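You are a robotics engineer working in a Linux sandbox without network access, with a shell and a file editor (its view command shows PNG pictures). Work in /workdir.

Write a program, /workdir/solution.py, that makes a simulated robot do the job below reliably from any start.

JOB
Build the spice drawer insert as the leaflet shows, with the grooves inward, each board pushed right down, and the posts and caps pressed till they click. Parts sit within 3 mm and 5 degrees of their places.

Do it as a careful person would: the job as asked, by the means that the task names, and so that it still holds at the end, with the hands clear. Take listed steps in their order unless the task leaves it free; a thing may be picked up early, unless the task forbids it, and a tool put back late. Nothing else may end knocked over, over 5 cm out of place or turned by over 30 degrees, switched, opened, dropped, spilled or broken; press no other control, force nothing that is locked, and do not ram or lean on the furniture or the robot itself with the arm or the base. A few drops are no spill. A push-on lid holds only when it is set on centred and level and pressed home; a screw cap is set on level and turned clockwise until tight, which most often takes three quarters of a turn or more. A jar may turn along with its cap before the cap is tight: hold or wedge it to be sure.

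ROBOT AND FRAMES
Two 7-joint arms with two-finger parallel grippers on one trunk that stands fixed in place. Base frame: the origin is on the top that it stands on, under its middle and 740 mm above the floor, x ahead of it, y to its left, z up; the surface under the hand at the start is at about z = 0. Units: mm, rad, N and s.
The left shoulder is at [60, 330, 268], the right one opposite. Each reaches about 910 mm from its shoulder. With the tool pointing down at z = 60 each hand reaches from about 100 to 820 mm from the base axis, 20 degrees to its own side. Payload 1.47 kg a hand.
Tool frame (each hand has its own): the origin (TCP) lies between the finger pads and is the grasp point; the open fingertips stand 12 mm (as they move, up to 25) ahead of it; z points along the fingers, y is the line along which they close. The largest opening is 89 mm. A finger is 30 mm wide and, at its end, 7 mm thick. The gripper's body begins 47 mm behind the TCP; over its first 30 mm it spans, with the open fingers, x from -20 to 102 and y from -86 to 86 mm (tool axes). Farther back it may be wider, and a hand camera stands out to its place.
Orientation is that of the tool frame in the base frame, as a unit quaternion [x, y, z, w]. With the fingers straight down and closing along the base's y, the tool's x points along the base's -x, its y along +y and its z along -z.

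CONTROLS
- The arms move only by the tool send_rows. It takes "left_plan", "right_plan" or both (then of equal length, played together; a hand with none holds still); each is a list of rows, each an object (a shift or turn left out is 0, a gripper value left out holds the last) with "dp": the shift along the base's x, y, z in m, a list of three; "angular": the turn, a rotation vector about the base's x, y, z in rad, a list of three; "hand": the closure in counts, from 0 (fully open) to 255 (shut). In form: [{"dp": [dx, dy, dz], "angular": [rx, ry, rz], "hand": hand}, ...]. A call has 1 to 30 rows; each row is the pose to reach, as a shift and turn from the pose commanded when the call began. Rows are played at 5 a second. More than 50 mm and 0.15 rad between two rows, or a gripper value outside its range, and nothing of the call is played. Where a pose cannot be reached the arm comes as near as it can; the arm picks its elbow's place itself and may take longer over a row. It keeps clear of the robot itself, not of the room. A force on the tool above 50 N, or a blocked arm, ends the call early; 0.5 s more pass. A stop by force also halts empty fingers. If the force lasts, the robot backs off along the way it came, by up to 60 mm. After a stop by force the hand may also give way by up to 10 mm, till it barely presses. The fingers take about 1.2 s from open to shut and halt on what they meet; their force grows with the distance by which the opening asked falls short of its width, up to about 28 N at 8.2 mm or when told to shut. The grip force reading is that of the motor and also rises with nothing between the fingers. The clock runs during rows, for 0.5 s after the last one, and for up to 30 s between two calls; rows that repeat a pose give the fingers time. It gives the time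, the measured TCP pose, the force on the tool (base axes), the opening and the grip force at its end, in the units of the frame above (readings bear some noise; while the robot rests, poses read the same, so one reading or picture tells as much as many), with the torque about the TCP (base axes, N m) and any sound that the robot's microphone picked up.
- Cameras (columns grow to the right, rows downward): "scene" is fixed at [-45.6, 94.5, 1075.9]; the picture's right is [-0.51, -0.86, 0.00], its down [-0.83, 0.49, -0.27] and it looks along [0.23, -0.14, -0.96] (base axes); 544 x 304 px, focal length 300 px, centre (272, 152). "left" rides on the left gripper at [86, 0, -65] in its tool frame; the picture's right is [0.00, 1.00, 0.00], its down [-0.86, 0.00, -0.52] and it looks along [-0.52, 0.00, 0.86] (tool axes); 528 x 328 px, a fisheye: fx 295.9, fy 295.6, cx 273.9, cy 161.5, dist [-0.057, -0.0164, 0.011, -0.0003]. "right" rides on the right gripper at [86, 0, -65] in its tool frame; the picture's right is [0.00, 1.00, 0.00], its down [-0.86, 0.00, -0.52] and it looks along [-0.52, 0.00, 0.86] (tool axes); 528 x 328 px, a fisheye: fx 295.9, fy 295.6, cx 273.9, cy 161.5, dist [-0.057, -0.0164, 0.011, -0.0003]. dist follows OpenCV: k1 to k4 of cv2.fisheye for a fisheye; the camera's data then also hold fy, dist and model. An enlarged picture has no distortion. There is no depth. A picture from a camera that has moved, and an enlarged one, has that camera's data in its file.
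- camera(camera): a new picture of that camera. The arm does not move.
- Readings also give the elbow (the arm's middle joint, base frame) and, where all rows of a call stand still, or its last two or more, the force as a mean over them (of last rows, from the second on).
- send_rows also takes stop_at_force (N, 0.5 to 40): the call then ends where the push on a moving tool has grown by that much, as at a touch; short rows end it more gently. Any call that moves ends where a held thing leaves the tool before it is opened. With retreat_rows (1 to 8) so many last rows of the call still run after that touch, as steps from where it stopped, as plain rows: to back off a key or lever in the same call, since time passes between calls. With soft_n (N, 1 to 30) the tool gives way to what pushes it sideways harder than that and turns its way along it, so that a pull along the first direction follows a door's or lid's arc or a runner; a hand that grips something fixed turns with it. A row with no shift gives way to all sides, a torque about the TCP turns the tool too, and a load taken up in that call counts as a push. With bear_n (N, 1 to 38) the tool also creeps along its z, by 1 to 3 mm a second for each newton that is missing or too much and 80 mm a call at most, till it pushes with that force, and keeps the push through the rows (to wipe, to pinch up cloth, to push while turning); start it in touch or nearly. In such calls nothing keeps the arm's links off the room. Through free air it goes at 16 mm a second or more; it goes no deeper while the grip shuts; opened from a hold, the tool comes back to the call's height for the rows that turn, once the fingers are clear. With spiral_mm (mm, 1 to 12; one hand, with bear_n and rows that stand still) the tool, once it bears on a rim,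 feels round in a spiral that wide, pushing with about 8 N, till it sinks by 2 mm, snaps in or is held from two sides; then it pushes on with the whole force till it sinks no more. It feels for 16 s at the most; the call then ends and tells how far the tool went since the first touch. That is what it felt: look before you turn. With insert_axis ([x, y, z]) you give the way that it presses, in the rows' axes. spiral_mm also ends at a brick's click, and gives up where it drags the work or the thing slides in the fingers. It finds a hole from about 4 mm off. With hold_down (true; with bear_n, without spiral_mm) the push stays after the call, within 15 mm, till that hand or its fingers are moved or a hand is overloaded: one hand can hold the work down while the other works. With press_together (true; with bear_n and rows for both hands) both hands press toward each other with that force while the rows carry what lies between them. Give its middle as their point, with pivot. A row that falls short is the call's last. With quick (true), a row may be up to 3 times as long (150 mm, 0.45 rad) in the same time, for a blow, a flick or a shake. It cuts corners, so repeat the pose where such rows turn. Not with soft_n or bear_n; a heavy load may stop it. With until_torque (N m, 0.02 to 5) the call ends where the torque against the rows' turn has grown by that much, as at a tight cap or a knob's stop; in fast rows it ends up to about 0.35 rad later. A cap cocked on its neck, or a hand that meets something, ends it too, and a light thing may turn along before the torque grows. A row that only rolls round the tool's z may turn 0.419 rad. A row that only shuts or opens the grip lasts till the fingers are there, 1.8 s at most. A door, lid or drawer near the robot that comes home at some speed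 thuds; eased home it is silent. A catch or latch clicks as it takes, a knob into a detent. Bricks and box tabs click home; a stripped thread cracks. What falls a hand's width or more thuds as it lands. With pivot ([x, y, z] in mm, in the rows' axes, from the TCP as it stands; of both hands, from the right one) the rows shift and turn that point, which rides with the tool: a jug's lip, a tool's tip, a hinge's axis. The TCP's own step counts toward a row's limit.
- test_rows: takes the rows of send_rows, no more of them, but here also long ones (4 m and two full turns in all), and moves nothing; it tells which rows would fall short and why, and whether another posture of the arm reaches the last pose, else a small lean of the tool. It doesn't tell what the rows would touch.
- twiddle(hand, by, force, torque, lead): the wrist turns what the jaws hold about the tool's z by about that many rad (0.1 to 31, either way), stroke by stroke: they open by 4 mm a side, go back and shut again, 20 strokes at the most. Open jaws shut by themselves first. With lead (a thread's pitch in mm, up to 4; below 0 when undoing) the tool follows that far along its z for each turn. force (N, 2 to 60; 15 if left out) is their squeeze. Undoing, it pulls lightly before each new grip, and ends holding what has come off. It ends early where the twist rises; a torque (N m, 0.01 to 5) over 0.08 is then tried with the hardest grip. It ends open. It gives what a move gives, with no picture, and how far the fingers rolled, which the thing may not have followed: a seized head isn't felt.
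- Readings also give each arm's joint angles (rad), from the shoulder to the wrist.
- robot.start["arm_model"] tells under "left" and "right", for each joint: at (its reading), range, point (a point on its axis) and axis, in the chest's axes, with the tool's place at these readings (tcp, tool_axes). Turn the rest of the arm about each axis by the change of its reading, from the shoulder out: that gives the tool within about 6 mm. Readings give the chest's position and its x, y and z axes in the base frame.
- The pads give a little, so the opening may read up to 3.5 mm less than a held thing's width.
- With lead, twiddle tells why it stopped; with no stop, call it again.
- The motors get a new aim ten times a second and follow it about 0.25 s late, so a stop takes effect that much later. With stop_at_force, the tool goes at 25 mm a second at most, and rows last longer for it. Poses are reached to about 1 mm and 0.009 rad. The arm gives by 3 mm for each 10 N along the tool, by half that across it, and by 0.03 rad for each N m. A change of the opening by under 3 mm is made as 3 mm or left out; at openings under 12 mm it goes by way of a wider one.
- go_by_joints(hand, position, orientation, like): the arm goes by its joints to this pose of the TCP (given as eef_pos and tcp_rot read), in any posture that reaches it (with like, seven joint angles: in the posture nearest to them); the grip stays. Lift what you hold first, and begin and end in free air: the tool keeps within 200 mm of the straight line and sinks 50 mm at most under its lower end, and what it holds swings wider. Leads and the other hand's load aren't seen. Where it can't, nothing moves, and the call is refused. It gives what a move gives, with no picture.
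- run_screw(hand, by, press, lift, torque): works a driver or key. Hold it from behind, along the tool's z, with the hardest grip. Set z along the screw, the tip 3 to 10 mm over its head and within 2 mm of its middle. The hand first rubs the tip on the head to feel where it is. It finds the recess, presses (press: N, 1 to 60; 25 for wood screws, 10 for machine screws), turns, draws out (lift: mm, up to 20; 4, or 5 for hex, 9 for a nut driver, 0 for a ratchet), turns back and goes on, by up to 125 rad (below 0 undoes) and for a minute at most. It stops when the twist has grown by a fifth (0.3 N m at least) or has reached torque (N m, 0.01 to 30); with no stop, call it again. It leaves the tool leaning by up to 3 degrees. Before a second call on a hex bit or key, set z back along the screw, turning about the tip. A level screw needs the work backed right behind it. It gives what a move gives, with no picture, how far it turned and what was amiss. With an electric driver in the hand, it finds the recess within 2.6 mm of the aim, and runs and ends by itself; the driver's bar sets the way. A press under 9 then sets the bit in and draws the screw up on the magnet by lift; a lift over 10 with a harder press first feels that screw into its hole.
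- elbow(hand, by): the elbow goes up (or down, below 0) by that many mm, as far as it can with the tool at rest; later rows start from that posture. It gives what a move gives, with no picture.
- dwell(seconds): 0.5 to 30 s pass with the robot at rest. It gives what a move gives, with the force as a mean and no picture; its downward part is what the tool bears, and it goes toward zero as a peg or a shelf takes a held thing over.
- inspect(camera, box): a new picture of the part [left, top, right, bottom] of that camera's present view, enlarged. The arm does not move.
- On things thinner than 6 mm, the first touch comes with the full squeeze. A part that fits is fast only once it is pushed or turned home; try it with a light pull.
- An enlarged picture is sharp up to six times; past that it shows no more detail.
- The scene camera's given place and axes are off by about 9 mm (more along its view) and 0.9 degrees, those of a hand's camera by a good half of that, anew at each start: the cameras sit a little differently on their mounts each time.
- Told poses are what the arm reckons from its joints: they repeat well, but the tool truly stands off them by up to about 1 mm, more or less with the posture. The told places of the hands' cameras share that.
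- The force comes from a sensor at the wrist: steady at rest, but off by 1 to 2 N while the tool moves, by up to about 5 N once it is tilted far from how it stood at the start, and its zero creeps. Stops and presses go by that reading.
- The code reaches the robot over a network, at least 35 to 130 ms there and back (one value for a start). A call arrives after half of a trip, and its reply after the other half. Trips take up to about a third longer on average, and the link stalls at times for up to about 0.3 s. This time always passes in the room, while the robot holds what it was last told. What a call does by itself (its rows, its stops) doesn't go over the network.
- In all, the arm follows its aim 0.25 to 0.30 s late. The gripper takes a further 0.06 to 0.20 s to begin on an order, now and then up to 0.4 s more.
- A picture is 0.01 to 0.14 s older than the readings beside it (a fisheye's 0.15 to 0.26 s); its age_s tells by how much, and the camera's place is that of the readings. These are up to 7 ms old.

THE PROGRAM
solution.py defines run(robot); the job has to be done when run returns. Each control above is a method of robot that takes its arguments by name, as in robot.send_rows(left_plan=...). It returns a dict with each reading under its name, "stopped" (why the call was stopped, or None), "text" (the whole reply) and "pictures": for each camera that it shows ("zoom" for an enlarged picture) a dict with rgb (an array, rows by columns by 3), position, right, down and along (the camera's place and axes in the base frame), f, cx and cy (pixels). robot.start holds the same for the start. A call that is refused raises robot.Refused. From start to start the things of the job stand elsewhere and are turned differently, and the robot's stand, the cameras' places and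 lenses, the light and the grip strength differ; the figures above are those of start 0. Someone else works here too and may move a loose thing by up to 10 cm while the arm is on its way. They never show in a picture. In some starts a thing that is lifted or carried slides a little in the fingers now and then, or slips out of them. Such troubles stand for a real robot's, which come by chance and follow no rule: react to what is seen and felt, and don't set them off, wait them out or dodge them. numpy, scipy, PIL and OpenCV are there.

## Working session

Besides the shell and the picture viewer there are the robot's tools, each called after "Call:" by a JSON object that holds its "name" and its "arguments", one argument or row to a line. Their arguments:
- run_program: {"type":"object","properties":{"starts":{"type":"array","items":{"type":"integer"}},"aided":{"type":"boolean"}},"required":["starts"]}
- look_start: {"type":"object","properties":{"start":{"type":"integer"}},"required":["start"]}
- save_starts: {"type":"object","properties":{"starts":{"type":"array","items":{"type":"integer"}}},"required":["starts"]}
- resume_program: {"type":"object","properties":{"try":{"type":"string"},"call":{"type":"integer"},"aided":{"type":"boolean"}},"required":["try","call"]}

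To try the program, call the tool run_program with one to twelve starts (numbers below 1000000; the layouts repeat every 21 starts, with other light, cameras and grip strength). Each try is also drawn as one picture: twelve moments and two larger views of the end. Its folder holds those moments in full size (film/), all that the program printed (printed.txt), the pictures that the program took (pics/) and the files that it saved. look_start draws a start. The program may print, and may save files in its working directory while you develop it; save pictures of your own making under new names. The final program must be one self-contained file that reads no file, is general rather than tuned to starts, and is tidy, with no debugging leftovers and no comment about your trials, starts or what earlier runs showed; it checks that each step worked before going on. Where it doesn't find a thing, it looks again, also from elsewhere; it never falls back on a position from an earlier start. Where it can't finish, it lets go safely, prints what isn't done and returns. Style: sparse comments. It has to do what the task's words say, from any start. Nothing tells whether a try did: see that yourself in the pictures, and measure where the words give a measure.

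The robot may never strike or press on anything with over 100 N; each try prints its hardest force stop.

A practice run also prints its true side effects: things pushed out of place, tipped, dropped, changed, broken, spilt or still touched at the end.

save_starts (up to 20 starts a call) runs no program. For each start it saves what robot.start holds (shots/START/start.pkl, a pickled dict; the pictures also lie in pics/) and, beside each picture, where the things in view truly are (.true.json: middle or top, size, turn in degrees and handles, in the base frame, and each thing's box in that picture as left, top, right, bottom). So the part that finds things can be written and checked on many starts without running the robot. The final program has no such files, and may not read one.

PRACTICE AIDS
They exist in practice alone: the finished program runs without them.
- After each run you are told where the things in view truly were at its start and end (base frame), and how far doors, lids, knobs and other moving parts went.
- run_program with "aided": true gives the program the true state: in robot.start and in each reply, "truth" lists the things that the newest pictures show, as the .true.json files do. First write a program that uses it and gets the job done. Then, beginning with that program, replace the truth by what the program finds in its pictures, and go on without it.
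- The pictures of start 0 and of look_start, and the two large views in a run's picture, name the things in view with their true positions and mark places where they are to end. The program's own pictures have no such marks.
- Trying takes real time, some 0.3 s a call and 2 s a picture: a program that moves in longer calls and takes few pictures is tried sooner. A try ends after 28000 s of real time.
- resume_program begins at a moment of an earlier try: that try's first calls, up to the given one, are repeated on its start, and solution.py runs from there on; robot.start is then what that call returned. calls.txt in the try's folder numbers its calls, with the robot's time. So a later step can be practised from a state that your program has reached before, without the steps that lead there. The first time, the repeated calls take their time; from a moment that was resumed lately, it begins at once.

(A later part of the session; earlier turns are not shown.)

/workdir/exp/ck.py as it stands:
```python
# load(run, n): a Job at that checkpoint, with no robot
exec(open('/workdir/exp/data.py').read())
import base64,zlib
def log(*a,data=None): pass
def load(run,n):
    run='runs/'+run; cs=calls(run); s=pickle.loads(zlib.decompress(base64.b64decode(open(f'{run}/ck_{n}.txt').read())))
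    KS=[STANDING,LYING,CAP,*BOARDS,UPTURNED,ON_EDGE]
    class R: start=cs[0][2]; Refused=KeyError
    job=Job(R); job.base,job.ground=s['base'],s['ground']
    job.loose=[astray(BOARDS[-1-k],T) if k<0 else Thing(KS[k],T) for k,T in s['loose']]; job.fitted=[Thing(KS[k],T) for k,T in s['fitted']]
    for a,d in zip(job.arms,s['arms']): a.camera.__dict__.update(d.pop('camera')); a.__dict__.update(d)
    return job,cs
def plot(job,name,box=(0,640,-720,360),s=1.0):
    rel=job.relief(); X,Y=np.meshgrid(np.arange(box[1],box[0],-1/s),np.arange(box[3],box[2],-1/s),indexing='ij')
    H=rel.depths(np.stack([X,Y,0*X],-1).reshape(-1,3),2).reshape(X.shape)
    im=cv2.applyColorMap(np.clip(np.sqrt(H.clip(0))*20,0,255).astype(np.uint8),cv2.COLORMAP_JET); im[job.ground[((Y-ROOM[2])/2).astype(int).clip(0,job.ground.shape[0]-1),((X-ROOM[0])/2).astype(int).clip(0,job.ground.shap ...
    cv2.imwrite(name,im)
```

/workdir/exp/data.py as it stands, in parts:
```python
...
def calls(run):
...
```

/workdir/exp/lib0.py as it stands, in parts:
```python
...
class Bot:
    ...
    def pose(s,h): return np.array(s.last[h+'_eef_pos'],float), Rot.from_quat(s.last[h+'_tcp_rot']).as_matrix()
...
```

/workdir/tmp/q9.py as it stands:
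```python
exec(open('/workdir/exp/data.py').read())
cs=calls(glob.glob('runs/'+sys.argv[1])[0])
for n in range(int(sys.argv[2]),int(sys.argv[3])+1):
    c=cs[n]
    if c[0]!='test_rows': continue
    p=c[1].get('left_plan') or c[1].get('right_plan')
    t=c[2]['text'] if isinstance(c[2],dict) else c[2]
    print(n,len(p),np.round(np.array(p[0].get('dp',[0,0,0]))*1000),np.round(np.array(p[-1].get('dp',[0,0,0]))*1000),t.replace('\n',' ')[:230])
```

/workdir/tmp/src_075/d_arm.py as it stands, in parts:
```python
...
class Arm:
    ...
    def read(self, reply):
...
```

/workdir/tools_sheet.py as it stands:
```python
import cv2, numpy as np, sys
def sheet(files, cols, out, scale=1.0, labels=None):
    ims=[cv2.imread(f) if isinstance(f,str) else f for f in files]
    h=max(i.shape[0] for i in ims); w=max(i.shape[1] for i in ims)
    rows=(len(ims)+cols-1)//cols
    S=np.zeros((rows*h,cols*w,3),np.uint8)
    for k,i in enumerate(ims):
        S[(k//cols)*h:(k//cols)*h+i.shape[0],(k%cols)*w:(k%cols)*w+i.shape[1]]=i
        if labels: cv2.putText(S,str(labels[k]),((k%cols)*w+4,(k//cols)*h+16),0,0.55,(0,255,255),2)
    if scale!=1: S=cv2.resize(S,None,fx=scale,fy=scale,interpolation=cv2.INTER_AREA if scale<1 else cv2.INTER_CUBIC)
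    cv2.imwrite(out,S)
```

```bash
cd /workdir && awk '/STEP 16/{f=1} f' runs/075_start90/log.txt | grep -v "press\|track\|align" | cut -c1-170 | head -50; sed -n 278,330p src/c_parts.py; sed -n 179,320p src/f_job.py
```

```text
1262 1522s STEP 16 cap
1267 1527s lower 0.5 [ 0.8 -0.4  1.1] [0.06 0.14 0.01] False
1274 1533s     heard: snap
1274 1533s home cap -1.0 29.1 True
1276 1537s STEP 16 cap
1334 1594s SETBACK no cap can be taken
1366 1627s base [-0.59 -0.36  0.  ] -0.0 [0.91, 0.91, 0.19]
1366 1627s loose [('capC', 1)]
1366 1627s STEP 16 cap
1424 1701s SETBACK no cap can be taken
1456 1737s base [0.11 0.07 0.  ] 0.0 [0.9, 0.9, 0.17]
1456 1737s loose [('capC', 1)]
1456 1737s STEP 16 cap
1514 1810s SETBACK no cap can be taken
1519 1814s skipped view [150.   212.47 325.92] 0
1545 1841s base [-0.21  0.03  0.  ] -0.0 [0.91, 0.91, 0.42]
1545 1841s loose [('capC', 1)]
1545 1841s STEP 16 cap
1603 1911s SETBACK no cap can be taken
1635 1944s base [ 0.1  -0.04  0.  ] 0.0 [0.9, 0.9, 0.25]
1635 1944s loose [('capC', 1)]
1635 1944s STEP 16 cap
1693 2016s SETBACK no cap can be taken
1693 2016s TROUBLE no cap can be taken
1697 2020s real 2855 s, cpu 183 s
    grasps = [Grasp(cost, tip_pinch(13.5, yaw, lean, 0, 4), 27, 41)
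              for cost, yaw, lean in ((0, 0, 32), (1, 0, 45), (0, 180, -25), (1, 180, -12), (2, 180, 0))]
    tipped = frame((0, 0, 13.7), rot('y', -60)) @ frame((0, 0, -13.5))


STANDING, LYING, CAP, UPTURNED, ON_EDGE = Standing(), Lying(), Cap(), Upturned(), OnEdge()
RIGHTED = {UPTURNED: ON_EDGE, ON_EDGE: CAP}


        return self.tour(arm, poses, True)

    def missing(self):
        wanted = collections.Counter(kind.name for kind, _ in STEPS[len(self.fitted):])
        return wanted - collections.Counter(thing.kind.name for thing in self.loose)

    def take_stock(self, turn):
        """Looks over the table again for the base and the loose parts, and for missing ones first where things went wrong."""
        if self.busy():
            return self.find_base(self.overlook(self.busy(), turn))
        views = self.survey(turn)
        self.find_base(views)
        self.loose = [thing for thing in self.loose if thing.kind in BOARDS]
        self.note(views)
        for place in (*self.trail, self.base[:2, 3], *HAUNTS):
            if not self.missing():
                break
            log('missing', dict(self.missing()), place)
            views += self.ring(place, turn)
            self.note(views)
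            while self.seek(views):
                self.note(views)
        log('loose', sorted(collections.Counter(t.kind.name + t.kind.__class__.__name__[0] for t in self.loose).items()))

    def seek(self, views):
        """Looks for a missing board in any attitude; True if one was found."""
        boards = [board for board in BOARDS if board.name in self.missing()]
        if not boards:
            return False
        traces = [Traces(view, self.solids()) for view in views]
        edges = spot_edges(traces, self.relief())
        found = [(*Slab(board).spot(traces, edges), board) for board in boards]
        found += [(0.4, thing.pose, thing.kind) for view in views[::-1]
                  for thing in spot_boards(view, self.base, self.solids(), [board for board in boards if board.grooves])]
        rating, T, board = max(found, key=lambda f: f[0])
        if rating > 0.34:
            P = skin(posed(T, board.body), 6)
            sunk = self.base[2, 3] * within(self.base, P, 146, 106) - P[:, 2]
            self.loose.append(astray(board, moved(T, dz=np.clip(sunk.max(), 0, 4))))
            log('found', board.name, round(rating, 2), (T @ board.body[0][0])[:3, 3], round(yaw_of(T)), 'tilt', round(np.degrees(np.arccos(T[2, 2]))), data=_state(self))
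        return rating > 0.34

    def fit_base(self, views, T, reaches):
        """How well the views show the base and its fitted sides near that pose, and where."""
        outline = copy.copy(BASE_EDGES)
        for thing in self.fitted:
            if thing.kind in (LONG_SIDE, SHORT_SIDE):
                outline.join(thing.kind.sparse, thing.pose)
        return fit(views, outline, T, LEVEL, reaches, posed(frame((0, 0, -1)), self.boxes(T)))[::-1]

    def find_base(self, views):
        views, found = [view for view in views if view.camera is views[-1].camera], []
        spotted = [spot_base(view, len(self.fitted) > 6) for view in views[:4]]
        spotted = [at_height(T, self.base[2, 3]) @ flat(0, 0, 180 * (abs(wrap(yaw_of(T) - yaw_of(self.base))) > 90))
                   for T in spotted if T is not None]
        for shift in ((0, 0, 0), *itertools.product((14, -14), (14, -14), (4, -4))):
            for T in [self.base] + spotted:
                found.append(self.fit_base(views, self.fit_base(views, T @ flat(*shift), (12, 8, 5))[1], (5, 3, 2, 1.2)))
            share, T = max(found, key=lambda f: f[0])
            if share > 0.75:
                break
        log('base', gap(self.base, T)[0], round(yaw_of(T) - yaw_of(self.base), 1), [round(f[0], 2) for f in found])
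        if share < 0.55:
            raise Lost('the base was not found')
        self.base = T

    def floor(self, kind, T):
        """The height of what a post or cap rests on there."""
        if within(self.base, T[:3, 3], 150, 110):
            return self.base[2, 3]
        return 1.0 if kind is STANDING and self.ground_at(T, 16) > 0 else 0.0

    def inland(self, point, shift):
        """Whether the shift keeps the point well on the table, or takes it away from the edge."""
        ends = [np.clip(point[:2] + t * shift[:2], (-20, TABLE[2]), (TABLE[1] - 40, TABLE[3] - 40)) for t in (0, 1)]
        before, after = norm(point[:2] + np.outer((0, 1), shift[:2]) - ends)
        return after == 0 or after < before - 10

    def ground_at(self, T, reach):
        (x, y), n = np.round((T[:2, 3] - ROOM[::2]) / 2).astype(int), reach // 2
        return self.ground[y - n:y + n + 1, x - n:x + n + 1].max()

    def note(self, views, boards=()):
        """Lists the loose posts and caps anew, and upright boards of the given kinds."""
        self.loose, found = [thing for thing in self.loose if not isinstance(thing.kind, Small)], []
        known = [b for thing in self.fitted for b in thing.boxes(self.base)]
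        for view in views:
            found += [(2 + thing.kind.length / 1000 - norm(thing.pose[:2, 3] - view.eye[:2]) / 10000, thing)
                      for thing in spot_boards(view, self.base, known, boards)]
            if view.smalls is None:
                view.smalls = [(score, kind, T) for kind in (LYING, STANDING, CAP) for score, T in kind.spot(view, view.area)]
            found += [(score - norm(T[:2, 3] - view.eye[:2]) / 1000, Thing(kind, at_height(T, self.floor(kind, T))))
                      for score, kind, T in view.smalls if not hidden(view.eye, apply(T, (0, 0, kind.top)), known + NECK, 3)]
        for _, thing in sorted(found, key=lambda f: -f[0]):
            P = skin([(B, half * 0.7) for B, half in thing.boxes()], 8)
            if ((thing.kind not in BOARDS or thing.kind.name in self.missing()) and 0 <= self.ground_at(thing.pose, 8) <= 20
                    and not inside(P, self.boxes(), 3).any()):
                self.loose.append(thing)

    def track(self, view):
        """Measures the base anew, if enough of it is in view; False where it is not in its place."""
        if view.shows(apply(self.base, BASE_EDGES.P)).sum() < 60:
            log('track: not in view')
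            return True
        starts = [(0, 0, 6), (0, 0, 2), (3, 0, 3), (-3, 0, 3), (0, 3, 3), (0, -3, 3)]
        share, base = max((self.fit_base([view], self.base @ flat(x, y), (reach, min(reach, 3), 1.5, 1.2)) for x, y, reach in starts),
                          key=lambda f: f[0])
        log('track', gap(self.base, base)[0], round(yaw_of(base) - yaw_of(self.base), 2), round(share, 2))
        if share > 0.45:
            self.base = base
        return share > 0.45

    def examine(self, arm, thing):
        """The pose of a part that is about where it is listed, or None."""
        view, kind, T = arm.look(), thing.kind, thing.pose
        if isinstance(kind, Fallen):
            return kind.measure(view, T, self.solids(but=thing))
        if kind in BOARDS:
            seen = kind.measure(view, T)
            return kind.spot(view, T) if seen is None else seen
        zoom = arm.zoom(view, kind.corners(T, 8))
        if zoom is None:
            return None
        if isinstance(kind, Cap):
            starts = [Q for _, Q in CAP.spot(zoom, around(T, 65), T[2, 3], 1, 1.0, (yaw_of(T),))]
            seen = next(filter(None, (Cap.identify(zoom, Q) for Q in starts + [T])), None)
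            log('examine', kind.name, len(starts), seen and gap(T, seen.pose)[0], data=(kind.__class__.__name__, T, seen and seen.pose))
            if seen and seen.kind is not kind:
                thing.kind, thing.pose = seen.kind, seen.pose
                raise Trouble('a cap lies another way up')
            return seen and seen.pose
        turns = tuple(yaw_of(T) + np.arange(-12, 13, 4))
        starts = [Q for _, Q in kind.spot(zoom, around(T, 65), T[2, 3], 1, 1.0, turns) if norm(gap(T, Q)[0]) < 12]
        seen = next((Q for Q in (kind.measure(zoom, Q) for Q in starts + [T]) if Q is not None), None)
        log('examine', kind.name, len(starts), None if seen is None else (gap(T, seen)[0], round(wrap(yaw_of(seen) - yaw_of(T)), 1)), data=(kind.__class__.__name__, T, seen))
        return seen


# ---------------------------------------------------------------- a board into its grooves

RIM, STRIDE = 55.5, 2.4
ALONG, ACROSS, SKEW, DEPTH, DIP = np.eye(5)
```

```bash
cd /workdir && cat > tmp/t2.py <<'EOF'
exec(open('/workdir/exp/data.py').read())
def grab(run,ns):
    cs=calls('runs/'+run); out=[]
    for n in ns:
        for m in range(n,n-4,-1):
            if cs[m][0]=='inspect':
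                im=cv2.imdecode(cs[m][2]['pictures']['zoom']['rgb'],1)[...,::-1]; out.append(cv2.resize(im,(400,300))); break
    return out
a=grab('075_start125',(1115,1124,1165,1257,1299,1394))
cv2.imwrite('tmp/p.png',np.vstack([np.hstack(a[:3]),np.hstack(a[3:])]))
EOF
python tmp/t2.py; grep -n "slipped" -B6 -A10 runs/075_start125/log.txt | tail -22 | cut -c1-170; grep -n "cap slipped" -B8 -A14 runs/075_start90/log.txt | grep -v "track" | cut -c1-170
```

```text
17-148 220s grip post 22 22.0 [0.51 0.14 0.05] [ 0.  -0.3  0.4]
18-154 232s lower 19.1 [ 0.2 -0.4  0.8] [ 0.02  0.07 -0.05] False
19-158 235s plan right post 0 [0.  0.5 0. ] [ 304. -188.] [-146.   -0.   -0.] [-86.  -0.  -0.]
20-163 238s examine post 1 (array([-0.41, -0.31,  1.01]), -0.3)
--
278-945 1187s STEP 13 cap
279-947 1187s plan right cap 0 [0.  0.5 0. ] [ 242. -624.] [90. -0. -0.] [-116.   -0.   -0.]
280-952 1192s identify Cap 1.03 0.98 0 90
281-952 1192s examine cap 1 [-0.31 -0.71  0.  ]
282-957 1199s grip cap 27 26.8 [ 0.5   0.13 -0.38] [ 0.4 -0.4  0.5]
283-961 1203s STOP stopped in row 6 (right hand): the held thing left the tool; the commanded pose is now the measured one
284:961 1203s SETBACK a cap slipped out of the fingers
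285-995 1244s base [0.   0.27 0.  ] 0.1 [0.83, 0.83, 0.17]
286-995 1244s loose [('capC', 4)]
287-995 1244s STEP 13 cap
288-997 1244s plan right cap 0 [1.2 0.5 0. ] [  84. -550.] [ 90. -15.  -0.] [-131.  -15.    0.]
289-1002 1266s identify Cap 1.02 0.98 0 90
290-1002 1266s examine cap 1 [-0.24 -0.8   0.  ]
291-1007 1273s grip cap 27 26.8 [0.54 0.41 0.19] [ 0.7 -0.6  0.3]
292-1014 1284s track [-0.03 -0.33  0.  ] -0.22 0.9
293-1014 1284s align [  0.89   0.84 -41.01] [0.29 0.26 2.19]
294-1018 1289s track [-0.16 -0.17  0.  ] -0.07 0.92
316-1096 1307s press 63.4 [-3.4 -1.8  9.4] False [0.5 0. ]
317-1097 1308s press 63.4 [-2.1 -3.5 13.3] False [0.7 0.2]
318-1100 1312s STEP 13 cap
319-1102 1312s plan right cap 0 [0.  0.5 0. ] [ 130. -648.] [90. -0. -0.] [-139.   -0.   -0.]
320-1107 1319s identify Cap 1.02 0.91 0 90
321-1107 1319s examine cap 1 [-2.02 -1.3   0.  ]
322-1112 1325s grip cap 27 26.9 [ 0.1   0.22 -0.36] [ 1.1 -0.8  0.3]
323-1116 1331s STOP stopped in row 16 (right hand): the held thing left the tool; the commanded pose is now the measured one
324:1116 1331s SETBACK a cap slipped out of the fingers
325-1150 1370s base [-0.14  1.    0.  ] 0.1 [0.91, 0.91, 0.19]
326-1150 1370s loose [('capC', 4)]
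327-1150 1370s STEP 13 cap
328-1152 1370s plan right cap 0 [1.2 0.5 0. ] [ 208. -594.] [ 90. -15.  -0.] [-94. -15.   0.]
329-1157 1392s identify Cap 1.08 0.98 0 90
330-1157 1392s examine cap 1 [-1.05 -0.87  0.  ]
331-1162 1399s grip cap 27 26.2 [ 0.15  0.01 -0.16] [ 0.8 -0.6  0.5]
333-1169 1408s align [  0.64  -0.23 -40.7 ] [-6.09 -2.73 -2.1 ]
335-1173 1413s align [-0.6  -0.09 -0.56] [ 0.26  2.98 -1.49]
336-1174 1415s lower 6.1 [ 1.4  0.2 -0.1] [ 0.14  0.09 -0.04] False
337-1175 1418s rub 1.2 2.5 [ 0.3 -0.3  0.2]
338-1176 1419s lower 3.1 [ 0.1 -0.7  0.9] [ 0.11  0.05 -0.04] False
```

View /workdir/tmp/p.png

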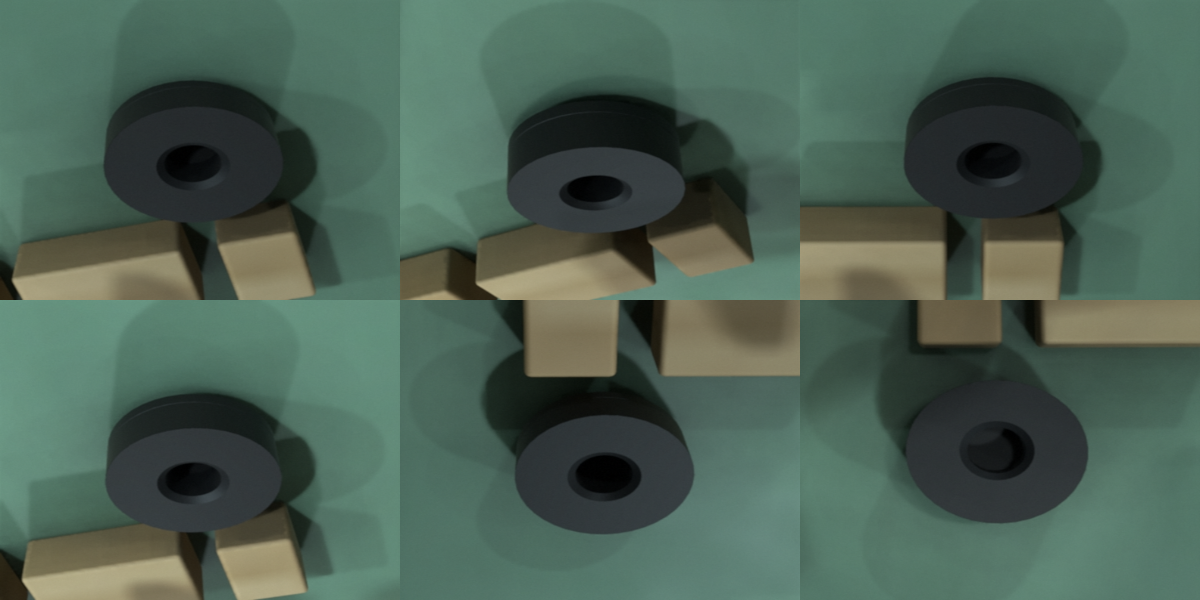

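View /workdir/runs/075_start90/film.png

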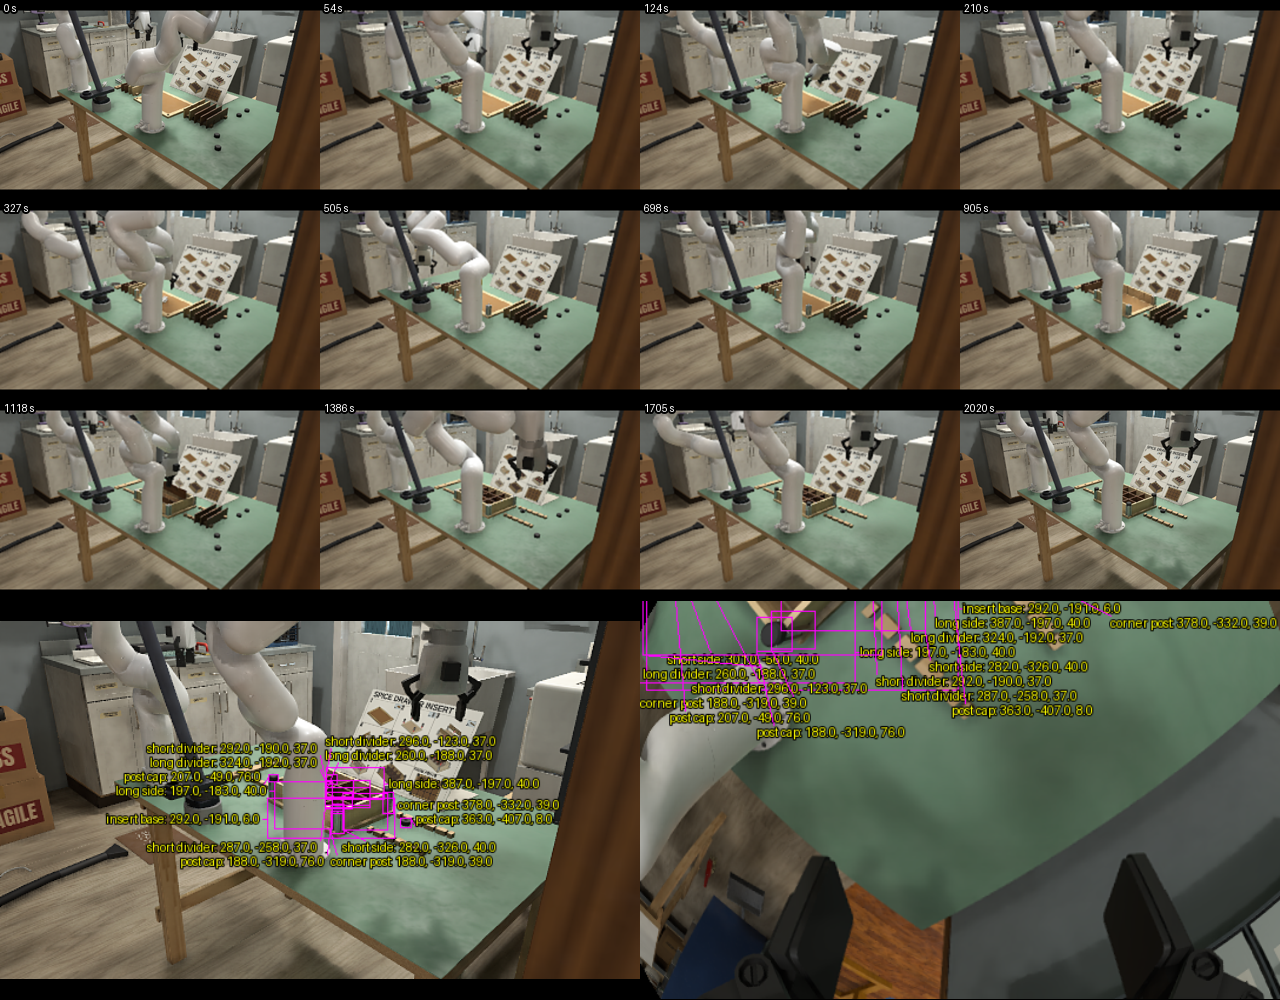

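```bash
cd /workdir && grep -n "^def fit" -A48 src/b_see.py; grep -n "^def silhouette" -A14 src/*.py; grep -n "'shade'" -B1 -A6 src/b_see.py | head -60
```

```text
238:def fit(views, outline, T, free, reaches, blockers=(), camera=None):
239-    """Moves a thing (and the mount of a camera, if given) until its edges meet those in the pictures.
240-
241-    The free motions are indices into its own shift and turn. Gives the pose and the share of edge points that agree.
242-    """
243-    free, share = list(free), 0.0
244-    for reach in reaches:
245-        seen = [(view, *find_edges(view, outline, T, reach, blockers)) for view in views]
246-        if sum(ok.sum() for _, _, ok, *_ in seen) < 8:
247-            return T, 0.0
248-
249-        def placed(x):
250-            v = np.zeros(6)
251-            v[free] = x[:len(free)]
252-            return T @ twist(v)
253-
254-        def misses(x):
255-            out, Q = [], apply(placed(x), outline.P)
256-            for view, tried, ok, at, n, scale in seen:
257-                cam = view.told @ twist(x[-6:]) if camera else view.cam
258-                miss = ((view.px(Q[tried[ok]], cam) - at[ok]) * n[ok]).sum(1)
259-                out.append(miss / np.maximum(0.25 * reach * scale[ok], 0.4))
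260-            return np.concatenate(out)
261-
262-        x = np.r_[np.zeros(len(free)), camera.mount if camera else []]
263-        prior = np.r_[np.where(np.array(free) < 3, 0.5 / reach, 0.007), MOUNT_PRIOR if camera else []] ** 2
264-        miss = misses(x)
265-        J = np.stack([(misses(x + step) - miss) / 0.01 for step in 0.01 * np.eye(len(x))], 1)
266-        for k in range(8):
267-            Jw = J / (1 + (miss / max(1, 4 - k)) ** 2)[:, None]
268-            x = x - np.linalg.solve(Jw.T @ J + np.diag(prior), Jw.T @ miss + prior * x)
269-            miss = misses(x)
270-        T = placed(x)
271-        if camera:
272-            camera.mount = x[-6:]
273-        share = (np.abs(miss) < 2).sum() / sum(len(tried) for _, tried, *_ in seen)
274-    return T, share
275-
276-
src/b_see.py:198:def silhouette(kind, corners, eye):
src/b_see.py-199-    """The outline of a convex body as seen from the eye; the picture is higher inside it."""
src/b_see.py-200-    middle = corners.mean(0)
src/b_see.py-201-    axes = np.linalg.svd((middle - eye)[None])[2]
src/b_see.py-202-    q = (corners - eye) @ axes.T
src/b_see.py-203-    rim = corners[cv2.convexHull((q[:, 1:] / q[:, :1]).astype(np.float32), returnPoints=False)[:, 0]]
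src/b_see.py-204-    outline = Outline(kind)
src/b_see.py-205-    for a, b in zip(rim, np.roll(rim, -1, 0)):
src/b_see.py-206-        n = np.cross(b - a, a - eye)
src/b_see.py-207-        outline.line(a, b, n * np.sign(n @ (middle - a)) / norm(n), 1.5)
src/b_see.py-208-    return outline
src/b_see.py-209-
src/b_see.py-210-
src/b_see.py-211-def find_edges(view, outline, T, reach, blockers=()):
src/b_see.py-212-    """Looks for each edge point within reach (mm) of its expected place.
```

```bash
cd /workdir && python tmp/q9.py 075_start90 1277 1334 | sed 's/right hand would fall short: /R /;s/left hand would fall short: /L /; s/(1 is at the shoulder)//; s/another posture of the arm reaches the last pose/AP/' | cut -c1-150 | head -30; python tmp/q1.py 075_start90 1277 1334 | cut -c1-130|head -20; ls runs/075_start90 runs/075_start125 | grep "ck_1[123]"; sed -n 54,100p src/e_room.py
```

```text
1277 15 [0. 0. 5.] [-48.   2. 191.] every row is in reach
1280 3 [0. 0. 0.] [-0. -0. -0.] every row is in reach
1285 9 [0. 0. 0.] [ -40. -180.  -35.] every row is in reach
1287 9 [0. 0. 0.] [  40. -180.   30.] every row is in reach
1290 3 [0. 0. 0.] [ 0.  1. -0.] every row is in reach
1295 9 [0. 0. 0.] [-40. 180. -35.] every row is in reach
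1297 9 [0. 0. 0.] [ 40. 180.  30.] every row is in reach
1300 3 [0. 0. 0.] [ 1. -0. -0.] every row is in reach
1305 9 [0. 0. 0.] [ -39. -180.  -35.] every row is in reach
1307 9 [0. 0. 0.] [  40. -180.   30.] every row is in reach
1310 3 [0. 0. 0.] [-0. -0. -0.] every row is in reach
1315 9 [0. 0. 0.] [-40. 180. -35.] every row is in reach
1317 9 [0. 0. 0.] [ 40. 180.  30.] every row is in reach
1320 3 [0. 0. 0.] [ 0. -0.  0.] every row is in reach
1325 9 [0. 0. 0.] [ -40. -180.  -35.] every row is in reach
1327 9 [0. 0. 0.] [  40. -180.   30.] every row is in reach
1330 3 [0. 0. 0.] [ 0.  0. -0.] every row is in reach
1278 send_rows right 14  {} [330.5, -330.4, 360.4] [-90.   0.   0.] F [0.9, -0.4, 0.0] T [0.06, 0.13, 0.01] w 0.0  []
1279 go_by_joints right   {'position': [330.0, -330.0, 360.0]} [330.7, -330.0, 360.3] [-90.  -0.  -0.] F [0.9, -0.5, 0.0] T [0.07,
1281 send_rows right 1  {} [330.7, -330.1, 360.3] [-90.  -0.  -0.] F [0.8, -0.5, 0.0] T [0.06, 0.12, 0.0] w 0.0  []
1282 go_by_joints right   {'position': [330.0, -330.0, 360.0]} [330.7, -330.1, 360.3] [-90.  -0.  -0.] F [0.8, -0.5, 0.0] T [0.06,
1283 send_rows right 1 225 {} [330.7, -330.1, 360.3] [-90.  -0.  -0.] F [0.9, -0.5, 0.0] T [0.07, 0.12, 0.0] w 10.9  []
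1284 send_rows right 1  {} [330.7, -330.0, 365.0] [-90.  -0.  -0.] F [0.9, -0.3, 0.4] T [0.04, 0.13, 0.01] w 10.9  []
1286 send_rows right 7  {} [289.5, -510.1, 329.6] [-130.    0.    0.] F [0.8, -0.5, 0.1] T [0.06, 0.12, 0.02] w 10.9  []
1288 send_rows left 7  {} [330.2, 329.1, 359.9] [90. -0.  0.] F [-0.8, 0.1, 0.0] T [-0.04, -0.13, -0.04] w 89.0  []
1289 go_by_joints left   {'position': [330.0, 330.0, 360.0]} [330.2, 329.2, 359.8] [90. -0.  0.] F [-0.9, 0.2, 0.0] T [-0.05, -0.1
1291 send_rows left 1  {} [329.9, 330.9, 359.7] [90. -0. -0.] F [-0.9, 0.0, 0.0] T [-0.02, -0.14, -0.05] w 89.0  []
1292 go_by_joints left   {'position': [330.0, 330.0, 360.0]} [330.2, 329.4, 359.8] [90. -0.  0.] F [-0.7, 0.0, -0.1] T [-0.02, -0.
1293 send_rows left 1 0 {} [330.2, 329.5, 359.8] [90. -0.  0.] F [-0.6, -0.1, -0.1] T [-0.01, -0.1, -0.04] w 89.0  []
1294 send_rows left 1  {} [329.9, 329.6, 365.3] [90. -0.  0.] F [-0.8, 0.0, 0.0] T [-0.03, -0.13, -0.04] w 89.0  []
1296 send_rows left 7  {} [289.5, 510.5, 329.7] [130.   0.   0.] F [-0.5, 0.0, 0.2] T [-0.03, -0.09, -0.05] w 89.0  []
1298 send_rows right 7  {} [330.1, -329.7, 360.8] [-90.   0.   0.] F [0.9, -0.6, 0.2] T [0.09, 0.14, 0.01] w 10.9  []
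1299 go_by_joints right   {'position': [330.0, -330.0, 360.0]} [329.7, -330.0, 360.5] [-90.   0.   0.] F [0.7, -0.5, 0.1] T [0.08,
1301 send_rows right 1  {} [331.4, -330.0, 359.2] [-90.   0.   0.] F [1.0, -0.6, 0.2] T [0.08, 0.13, 0.01] w 10.9  []
1302 go_by_joints right   {'position': [330.0, -330.0, 360.0]} [329.6, -329.8, 360.3] [-90.   0.   0.] F [0.9, -0.5, 0.2] T [0.06,
1303 send_rows right 1 194 {} [329.6, -329.8, 360.2] [-90.   0.   0.] F [0.9, -0.6, 0.3] T [0.08, 0.14, 0.01] w 20.8  []
1304 send_rows right 1  {} [329.8, -330.0, 365.0] [-90.   0.   0.] F [0.9, -0.7, 0.7] T [0.1, 0.14, 0.01] w 20.8  []
ck_1108.txt
ck_1117.txt
ck_1158.txt
ck_1198.txt
ck_1210.txt
ck_1250.txt
ck_1291.txt
ck_1301.txt
ck_1341.txt
ck_135.txt
ck_1382.txt
ck_1100.txt
ck_1150.txt
ck_1183.txt
ck_1218.txt
ck_1262.txt
ck_1276.txt
ck_134.txt
ck_1366.txt
class Relief:
    """The heights of all that stands on the table, widened by each of the margins."""

    def __init__(self, ground, boxes):
        tops, level = np.zeros_like(ground), [np.abs(T[2, :3]).max() > 0.999 for T, _ in boxes]
        for P in sorted((skin([b], 1000) for b in itertools.compress(boxes, level)), key=lambda P: P[:, 2].max()):
            hull = cv2.convexHull(np.round(8 * (P[:, :2] - ROOM[::2])).astype(np.int32))
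            cv2.fillConvexPoly(tops, hull, P[:, 2].max(), shift=4)
        for P in (skin([b], 1.4) for b, is_level in zip(boxes, level) if not is_level):
            np.maximum.at(tops, self.cells(P, tops), P[:, 2])
        heights = np.maximum(ground, tops)
        self.maps = {m: cv2.dilate(heights, cv2.getStructuringElement(cv2.MORPH_ELLIPSE, (m + 1, m + 1))) for m in MARGINS}

    @staticmethod
    def cells(P, heights):
        return tuple(np.clip(np.round((P[:, 1::-1] - ROOM[2::-2]) / 2).astype(int), 0, np.array(heights.shape) - 1).T)

    def depths(self, P, margin):
        """How far each point would have to rise to be clear."""
        return self.maps[margin][self.cells(P, self.maps[margin])] - P[:, 2]

    def depth(self, P, margin):
        return float(self.depths(P, margin).max())

    def crowding(self, P):
        """A cost for how tight the place of the points is; infinite where they don't fit."""
        return next((cost for margin, cost in zip(MARGINS[::-1], (0, 0.5, 3)) if self.depth(P, margin) < -0.5), np.inf)

    def over(self, poses, points):
        """The poses, raised so that the points of each pass over all that lies between, or None."""
        depths = np.array([[self.depth(P, margin) for margin in (12, 2)] for P in points])
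        depths[:2] *= depths[:2] < (np.inf, 300)
        z = [T[2, 3] for T in poses] + np.maximum(np.where(depths[:, 0] < 300, *depths.T) + 15, 0)
        z = np.maximum(z, np.maximum(np.r_[z[1:], 0], np.r_[0, z[:-1]]) - 10)
        z = np.minimum(np.maximum.accumulate(z), np.maximum.accumulate(z[::-1])[::-1])
        return [at_height(T, height) for T, height in zip(poses, z)] + poses[-1:] if z.max() < 480 else None
```

```bash
cd /workdir && cat > tmp/t1.py <<'EOF'
exec(open('/workdir/exp/ck.py').read())
job,cs=load('075_start90',1276); print([(t.kind.name,t.pose[:3,3]) for t in job.loose])
plot(job,'tmp/p.png',(150,560,-620,-200),2)
for v in cs[1340:1366]:
    if v[0]=='camera': print(v[2]['pictures'][v[1]['camera']]['position'])
EOF
python tmp/t1.py; grep -n "def hand_points" -B22 -A28 src/*.py | cut -d- -f3- | cut -c1-170; grep -n "def low_pinch" -A8 src/*.py | cut -d- -f3-; grep -n "def tips_at" -A8 src/*.py | cut -d- -f3-;grep -n "def tip_pinch" -A10 src/*.py | cut -d- -f3-; grep -n "^MARGINS\|^SAG\|^HOVER" src/*.py
```

```text
[('cap', array([ 363.43, -408.22,    0.  ]))]
[150.2 159.5 420.3]
[440.4 189.5 419.6]
[ 309.9 -179.7  439.9]
[334.7  75.1 369.8]
[ 300.1 -445.2  349.7]
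[ 440.2 -509.9  399.9]
def tip_reach(width):
    return float(np.interp(width, [0, 25, 47, 68, 89], [24.6, TIP, 23.6, 19.2, 12.3]))


def finger_boxes(width):
    tip, y, boxes = tip_reach(width), width / 2, []
    for s in (1, -1):
        boxes += [box((-16.5, s * y, tip - 42), (16.5, s * (y + 7), tip)),
                  box((-8, s * y, tip - 42), (8, s * (y + 13), tip - 11)),
                  box((-17, s * y, tip - 62), (17, s * (y + 19), tip - 36)),
                  box((-17, s * y, tip - 95), (17, s * min(y + 53, 87), tip - 58))]
    return boxes


def hand_boxes(width):
    """The fingers, the gripper, its camera and the wrist."""
    return finger_boxes(width) + [box((-30, -56, -62), (30, 56, -35)), box((-41, -56, -152), (41, 56, -60)),
                                  box((-60, -25, -118), (-30, 25, -73)), box((38, -30, -125), (116, 30, -62)),
                                  box((60, -30, -62), (104, 30, -44)), box((-46, -46, -292), (46, 46, -150))]


@functools.lru_cache
src/a_core.py:213:def hand_points(width):
    boxes = hand_boxes(width)
    return np.r_[skin(boxes[:8], 7), skin(boxes[8:-1], 10), skin(boxes[-1:], 16)]


RING = np.array([rot('z', a) @ ((76, 0, -247) + rot('y', b) @ (52, 0, 0)) for a in range(0, 360, 8) for b in range(0, 360, 20)])


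src/c_parts.py:32:def low_pinch(x, yaw, lean, tip=TIP):
    """The tool pose that takes a low thing at x with the pads' ends, just clear of what it lies on."""
    R = wrist(yaw, lean)
    T = frame((x, 0, 0) - R @ (-9 * np.clip(lean / 30, -1, 1), 0, tip - 7), R)
    return moved(T, dz=1.5 - apply(T, (-16 * np.sign(lean), 0, tip))[2])


def tip_pinch(z, yaw, lean, x, depth):
    """The tool pose that has a point at the height z between the pads, at x across them and a depth behind their ends."""
src/c_parts.py:27:def tips_at(point, yaw, lean):
    """The tool pose that has the lowest part of the shut fingertips at the point."""
    return frame(point, wrist(yaw, lean)) @ frame((14 * np.sign(lean), 0, -TIP))


def low_pinch(x, yaw, lean, tip=TIP):
    """The tool pose that takes a low thing at x with the pads' ends, just clear of what it lies on."""
    R = wrist(yaw, lean)
    T = frame((x, 0, 0) - R @ (-9 * np.clip(lean / 30, -1, 1), 0, tip - 7), R)
src/c_parts.py:39:def tip_pinch(z, yaw, lean, x, depth):
    """The tool pose that has a point at the height z between the pads, at x across them and a depth behind their ends."""
    return frame((0, 0, z), wrist(yaw, lean)) @ frame((-x, 0, depth - TIP))


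class Thing:
    def __init__(self, kind, pose, doubt=0):
        self.kind, self.pose, self.doubt = kind, pose, doubt

    def boxes(self, T=np.eye(4)):
        return posed(T @ self.pose, self.kind.body)
src/e_room.py:6:MARGINS = (2, 6, 12)
```

View /workdir/tmp/p.png

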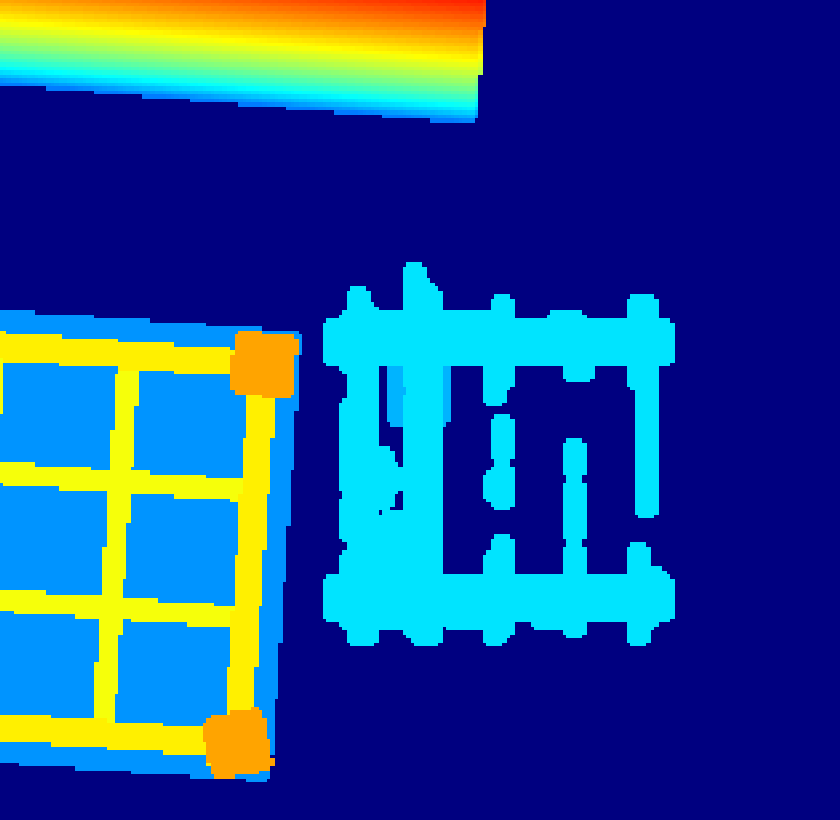

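```bash
cd /workdir && grep -n "^def floor_map" -A16 src/*.py | cut -d- -f3-; sed -n 127,178p src/f_job.py; sed -n 1,30p src/e_room.py; grep -n "shade" src/*.py | cut -c1-220; sed -n 211,237p src/b_see.py
```

```text
src/e_room.py:9:def floor_map(views, kind, P):
    """The highest value that any of the views shows at each point, and which points show at all."""
    values = np.array([np.where(view.shows(P, 3), view.sample(view[kind], view.px(P)), -1) for view in views]).max(0)
    return np.maximum(values, 0).astype(np.float32), values >= 0


def spot_leaflet(views, base):
    """The frame in the middle of the foot of the leaflet's stand, with x pointing behind it, or None."""
    T = None
    for res, yaws in ((6.0, np.arange(-60, 61, 4)), (3.0, np.arange(-3, 3.5, 0.75))):
        P = grid((0, 800, -800, 440) if T is None else around(T, 260), res, 2.0)
        table, seen = floor_map(views, 'table', P)
        seen &= ~within(base, P, 156, 116) & (np.abs(P[..., 0] - 300) < 350)
        cores = [rect(res, 70, res, y) for y in (-140, 0, 140)] + [rect(25, 200, 25)]
        rims = [rect(1.5 * res, 210, -1.5 * res)] + [rect(20, res, 20, s * (210 + res)) for s in (1, -1)]
        found = match(1 - table, seen, P, cores, rims, yaws + (0 if T is None else yaw_of(T)), 50)
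        if not found:
        return arm.strain(T) + relief.crowding(arm.points(T, OPEN)) < np.inf and self.travel(arm, T, hand, relief)

    def tour(self, arm, poses, insist=False):
        """Pictures from those of the poses that the arm can take, if it is to insist also by way of its home."""
        views, relief = [], self.relief()
        self.park(self.arms[arm is self.left])
        if arm.wound():
            self.home(arm)
        for T in poses:
            there = self.visit(arm, T, relief)
            if insist and not there:
                self.home(arm)
                there = self.visit(arm, T, relief)
            if there:
                views.append(arm.look().without(arm.load))
            else:
                log('skipped view', T[:3, 3], relief.crowding(arm.points(T, OPEN)))
        return views

    def survey(self, turn):
        return [view for arm in (self.left, self.right) for view in self.tour(
            arm, [eye_pose(eye, yaw + turn, lean) for eye, yaw, lean in SURVEY[arm.name]], True)]

    def get_to_know(self, turn):
        """Finds the base, learns how the cameras sit, maps the table and finds the parts."""
        views = self.survey(turn)
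        self.base = next((T for T in map(spot_base, views[2:] + views[:2]) if T is not None), None)
        if self.base is None:
            raise Lost('the base was not found')
        self.ground, self.loose = ground_heights(self.arms, views, self.base), []
        for arm in (self.left, self.right):
            poses = [eye_pose(self.base[:3, 3] + offset, yaw, lean) for offset, yaw, lean in CALIBRATION[arm.name]]
            more = self.tour(arm, poses)
            base, share = fit(more, BASE_EDGES, self.base, LEVEL, (14, 11, 8, 5, 3, 2, 1.2, 1.2), camera=arm.camera)
            log('cal', arm.name, len(more), base[:3, 3], round(yaw_of(base), 2), round(share, 2), arm.camera.mount)
            if share < 0.85 or len(more) < 3:
                arm.camera.mount = np.zeros(6)
                raise Lost('the base did not show clearly')
            self.base = base
        self.ground = ground_heights(self.arms, views, self.base)
        self.note(views, BOARDS)
        log('loose', sorted(collections.Counter(t.kind.name + t.kind.__class__.__name__[0] for t in self.loose).items()))

    def ring(self, point, turn):
        """Pictures of a place from several sides."""
        arm = self.left if point[1] > 60 else self.right
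        yaw = np.degrees(np.arctan2(*(arm.shoulder[:2] - point)[::-1])) + turn
        return self.tour(arm, [view_pose((*point, 30), 310, yaw + side, lean) for side, lean in RING_VIEWS])

    def overlook(self, arm, turn):
        """Pictures of the base."""
        poses = [view_pose(self.base[:3, 3], 340, yaw * arm.side + turn, lean) for yaw, lean in ((100, 24), (70, 10), (160, 10))]
# ---------------------------------------------------------------- room to move

ROOM = (-320, 960, -1000, 800)
POLE, WALL, TALL = (-15, 0), -790.0, 900.0
NECK = [box((-55, -40, 0), (25, 40, 85)), box((-60, -35, 85), (74, 35, 115)), box((-160, -25, 100), (0, 25, 900))]
MARGINS = (2, 6, 12)


def floor_map(views, kind, P):
    """The highest value that any of the views shows at each point, and which points show at all."""
    values = np.array([np.where(view.shows(P, 3), view.sample(view[kind], view.px(P)), -1) for view in views]).max(0)
    return np.maximum(values, 0).astype(np.float32), values >= 0


def spot_leaflet(views, base):
    """The frame in the middle of the foot of the leaflet's stand, with x pointing behind it, or None."""
    T = None
    for res, yaws in ((6.0, np.arange(-60, 61, 4)), (3.0, np.arange(-3, 3.5, 0.75))):
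        P = grid((0, 800, -800, 440) if T is None else around(T, 260), res, 2.0)
        table, seen = floor_map(views, 'table', P)
        seen &= ~within(base, P, 156, 116) & (np.abs(P[..., 0] - 300) < 350)
        cores = [rect(res, 70, res, y) for y in (-140, 0, 140)] + [rect(25, 200, 25)]
        rims = [rect(1.5 * res, 210, -1.5 * res)] + [rect(20, res, 20, s * (210 + res)) for s in (1, -1)]
        found = match(1 - table, seen, P, cores, rims, yaws + (0 if T is None else yaw_of(T)), 50)
        if not found:
            return T
        T = found[0][1]
    return T


src/b_see.py:100:                             shade=-(r + g + b) / 3, pale=wood * (1 - dark), redness=redness, colour=np.dstack([r, g, b]))
src/c_parts.py:249:            T, share = fit([view], silhouette('shade', self.shape, apply(inv(T), view.eye)), T, free, reaches)
def find_edges(view, outline, T, reach, blockers=()):
    """Looks for each edge point within reach (mm) of its expected place.

    Gives the points tried, which of them were found, where in the picture, the normals there and pixels per mm.
    """
    P = apply(T, outline.P)
    uv = view.px(P)
    tried = np.flatnonzero(view.shows(P, 4, 1.0) & ~hidden(view.eye, P, blockers, 0.8))
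    P, uv = P[tried], uv[tried]
    t = view.px(P + 0.1 * outline.along[tried] @ T[:3, :3].T) - uv
    t /= norm(t)[:, None] + 1e-9
    n = np.c_[-t[:, 1], t[:, 0]]
    scale = ((view.px(P + 0.1 * outline.high[tried] @ T[:3, :3].T) - uv) * n).sum(1) / 0.1
    n, scale = n * np.sign(scale)[:, None], np.abs(scale)
    radius = np.clip(reach * scale, 1.5, 45)
    s = np.arange(-radius.max(initial=2) - 4, radius.max(initial=2) + 4, 0.5)
    xy = uv[:, None, None] + s[:, None, None] * n[:, None, None] + np.arange(-2.0, 3)[:, None] * t[:, None, None]
    slope = 2 * gaussian_filter1d(view.sample(view[outline.kind], xy).mean(2), 2 if view.dist is not None else 3, 1, order=1)
    slope = norm(slope) if outline.kind == 'colour' else slope
    peak = (slope >= np.roll(slope, 1, 1)) & (slope >= np.roll(slope, -1, 1)) & (np.abs(s) <= radius[:, None])
    k = (peak * np.sqrt(np.maximum(slope, 0)) * (1 - 0.5 * (s / radius[:, None]) ** 2)).argmax(1).clip(1, len(s) - 2)
    i = np.arange(len(k))
    a, b, c = slope[i, k - 1], slope[i, k], slope[i, k + 1]
    at = uv + n * (s[k] + 0.25 * np.clip((a - c) / np.minimum(a - 2 * b + c, -1e-9), -1, 1))[:, None]
    return tried, peak[i, k] & (b > 0.012) & view.inside(at, 2), at, n, scale
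```

```bash
cd /workdir && sed -n 70,135p src/b_see.py; grep -n "def zoom" -A16 src/d_arm.py; ls exp | tr '\n' ' '
```

```text
        n = len(uv)
        uv = np.concatenate([uv, np.zeros((1024 - n % 1024, 2), np.float32)]).reshape(-1, 1024, 2)
        out = cv2.remap(image, uv, None, cv2.INTER_LINEAR, borderMode=cv2.BORDER_REPLICATE)
        return out.reshape((-1,) + image.shape[2:])[:n].reshape(shape + image.shape[2:])

    def mean(self, kind, P):
        """The mean of a map over those of the points that show."""
        P = np.asarray(P, float).reshape(-1, 3)
        P = P[self.shows(P)]
        return float(self.sample(self[kind], self.px(P)).mean()) if len(P) else np.nan

    def table_colour(self):
        P = grid((0, 600, -700, 380), 8.0, 0.0)
        c = np.log(self.sample(cv2.blur(self.rgb, (3, 3)), self.px(P))[self.shows(P)] + 2)
        c = c[c[:, 1] > np.percentile(c[:, 1], 25)]
        red = c[:, 0] - c[:, 1]
        return np.exp(np.median(c[np.abs(red - np.percentile(red, 15)) < 0.06], 0)).astype(np.float32)

    def __getitem__(self, kind):
        """A map of the picture, with the colours taken relative to the table's."""
        if not self.maps:
            rel = (self.rgb + 2) / self.camera.table
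            r, g, b = np.log(cv2.GaussianBlur(rel, (0, 0), 0.7 if self.dist is not None else 1.5)).transpose(2, 0, 1)
            wood, grey = ramp(r - b, 0.14, 0.32), ramp((r + b) / 2 - g, 0.05, 0.14)
            table = (1 - wood) * (1 - grey)
            level = np.median(g[table > 0.8]) if (table > 0.8).mean() > 0.05 else 0.0
            dark, redness = ramp(level - g, 0.35, 0.7), r - g - 0.2 * (g - level)
            r, g, b = (rel / np.exp(level)).transpose(2, 0, 1)
            self.maps = dict(wood=wood, table=table, metal=grey * (1 - wood) * (1 - dark), black=grey * (1 - wood) * dark,
                             bright=0.55 * r + 0.35 * g + 0.1 * b, timber=r - 0.75 * b, steel=3 * (b - 0.85 * g),
                             shade=-(r + g + b) / 3, pale=wood * (1 - dark), redness=redness, colour=np.dstack([r, g, b]))
        return np.ascontiguousarray(self.maps[kind], np.float32)


def ramp(x, lo, hi):
    return np.clip((x - lo) / (hi - lo), 0, 1)


def grid(area, res, z):
    x, y = np.meshgrid(np.arange(area[0], area[1], res), np.arange(area[2], area[3], res))
    return np.stack([x, y, np.full_like(x, z)], -1)


def around(T, r):
    return T[0, 3] - r, T[0, 3] + r, T[1, 3] - r, T[1, 3] + r


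def rect(a, b, x=0.0, y=0.0):
    return np.array([(x - a, y - b), (x + a, y - b), (x + a, y + b), (x - a, y + b)], float)


def disc(r, n=24):
    a = np.arange(n) * 2 * np.pi / n
    return r * np.c_[np.cos(a), np.sin(a)]


def stencil(polygons, yaw, res, half):
    size = 2 * half + 1
    fine = np.zeros((4 * size, 4 * size), np.uint8)
    for p in polygons:
        uv = 4 * (p @ rot('z', yaw)[:2, :2].T / res + half) + 1.5
        cv2.fillPoly(fine, [np.round(16 * uv).astype(np.int32)], 255, shift=4)
    return cv2.resize(fine, (size, size), interpolation=cv2.INTER_AREA).astype(np.float32) / 255


def match(image, seen, P, cores, rims, yaws, apart, count=1):
120:    def zoom(self, view, P, margin=8):
121-        """An enlarged picture of the part of the view that holds the points, or None."""
122-        uv = view.px(P)
123-        uv = uv[view.inside(uv, -margin)]
124-        if not len(uv):
125-            return None
126-        half = min(max(np.ptp(uv, axis=0).max() / 2 + margin, 36), 160)
127-        mid = np.clip((uv.min(0) + uv.max(0)) / 2, half, view.size - 1 - half)
128-        reply = self.robot.inspect(camera=self.name, box=[int(v) for v in (*(mid - half), *(mid + half))])
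129-        return View(reply['pictures']['zoom'], self.camera, self.width)
130-
131-    def bearing(self, T):
132-        """How far the wrist is turned from where the camera faces the shoulder, which is the end of its range."""
133-        x, y = T[:2, 3] - self.shoulder[:2]
134-        return (wrist_angles(T)[0] - np.degrees(np.arctan2(y, x))) % 360
135-
136-    def swing(self, A, B, delay=0.0):
ba0.py ck.py data.py devwrap.py dims.py drops.py fine.py lib0.py lib1.py mkres.py smoke.py stock.py survey0.py survey1.py x_caps.py x_data.py x_drop.py x_entry.py x_jam.py x_late.py x_posts.py x_quick.py x_rec.py x_room.py x_room2.py x_snap.py x_trap.py 
```

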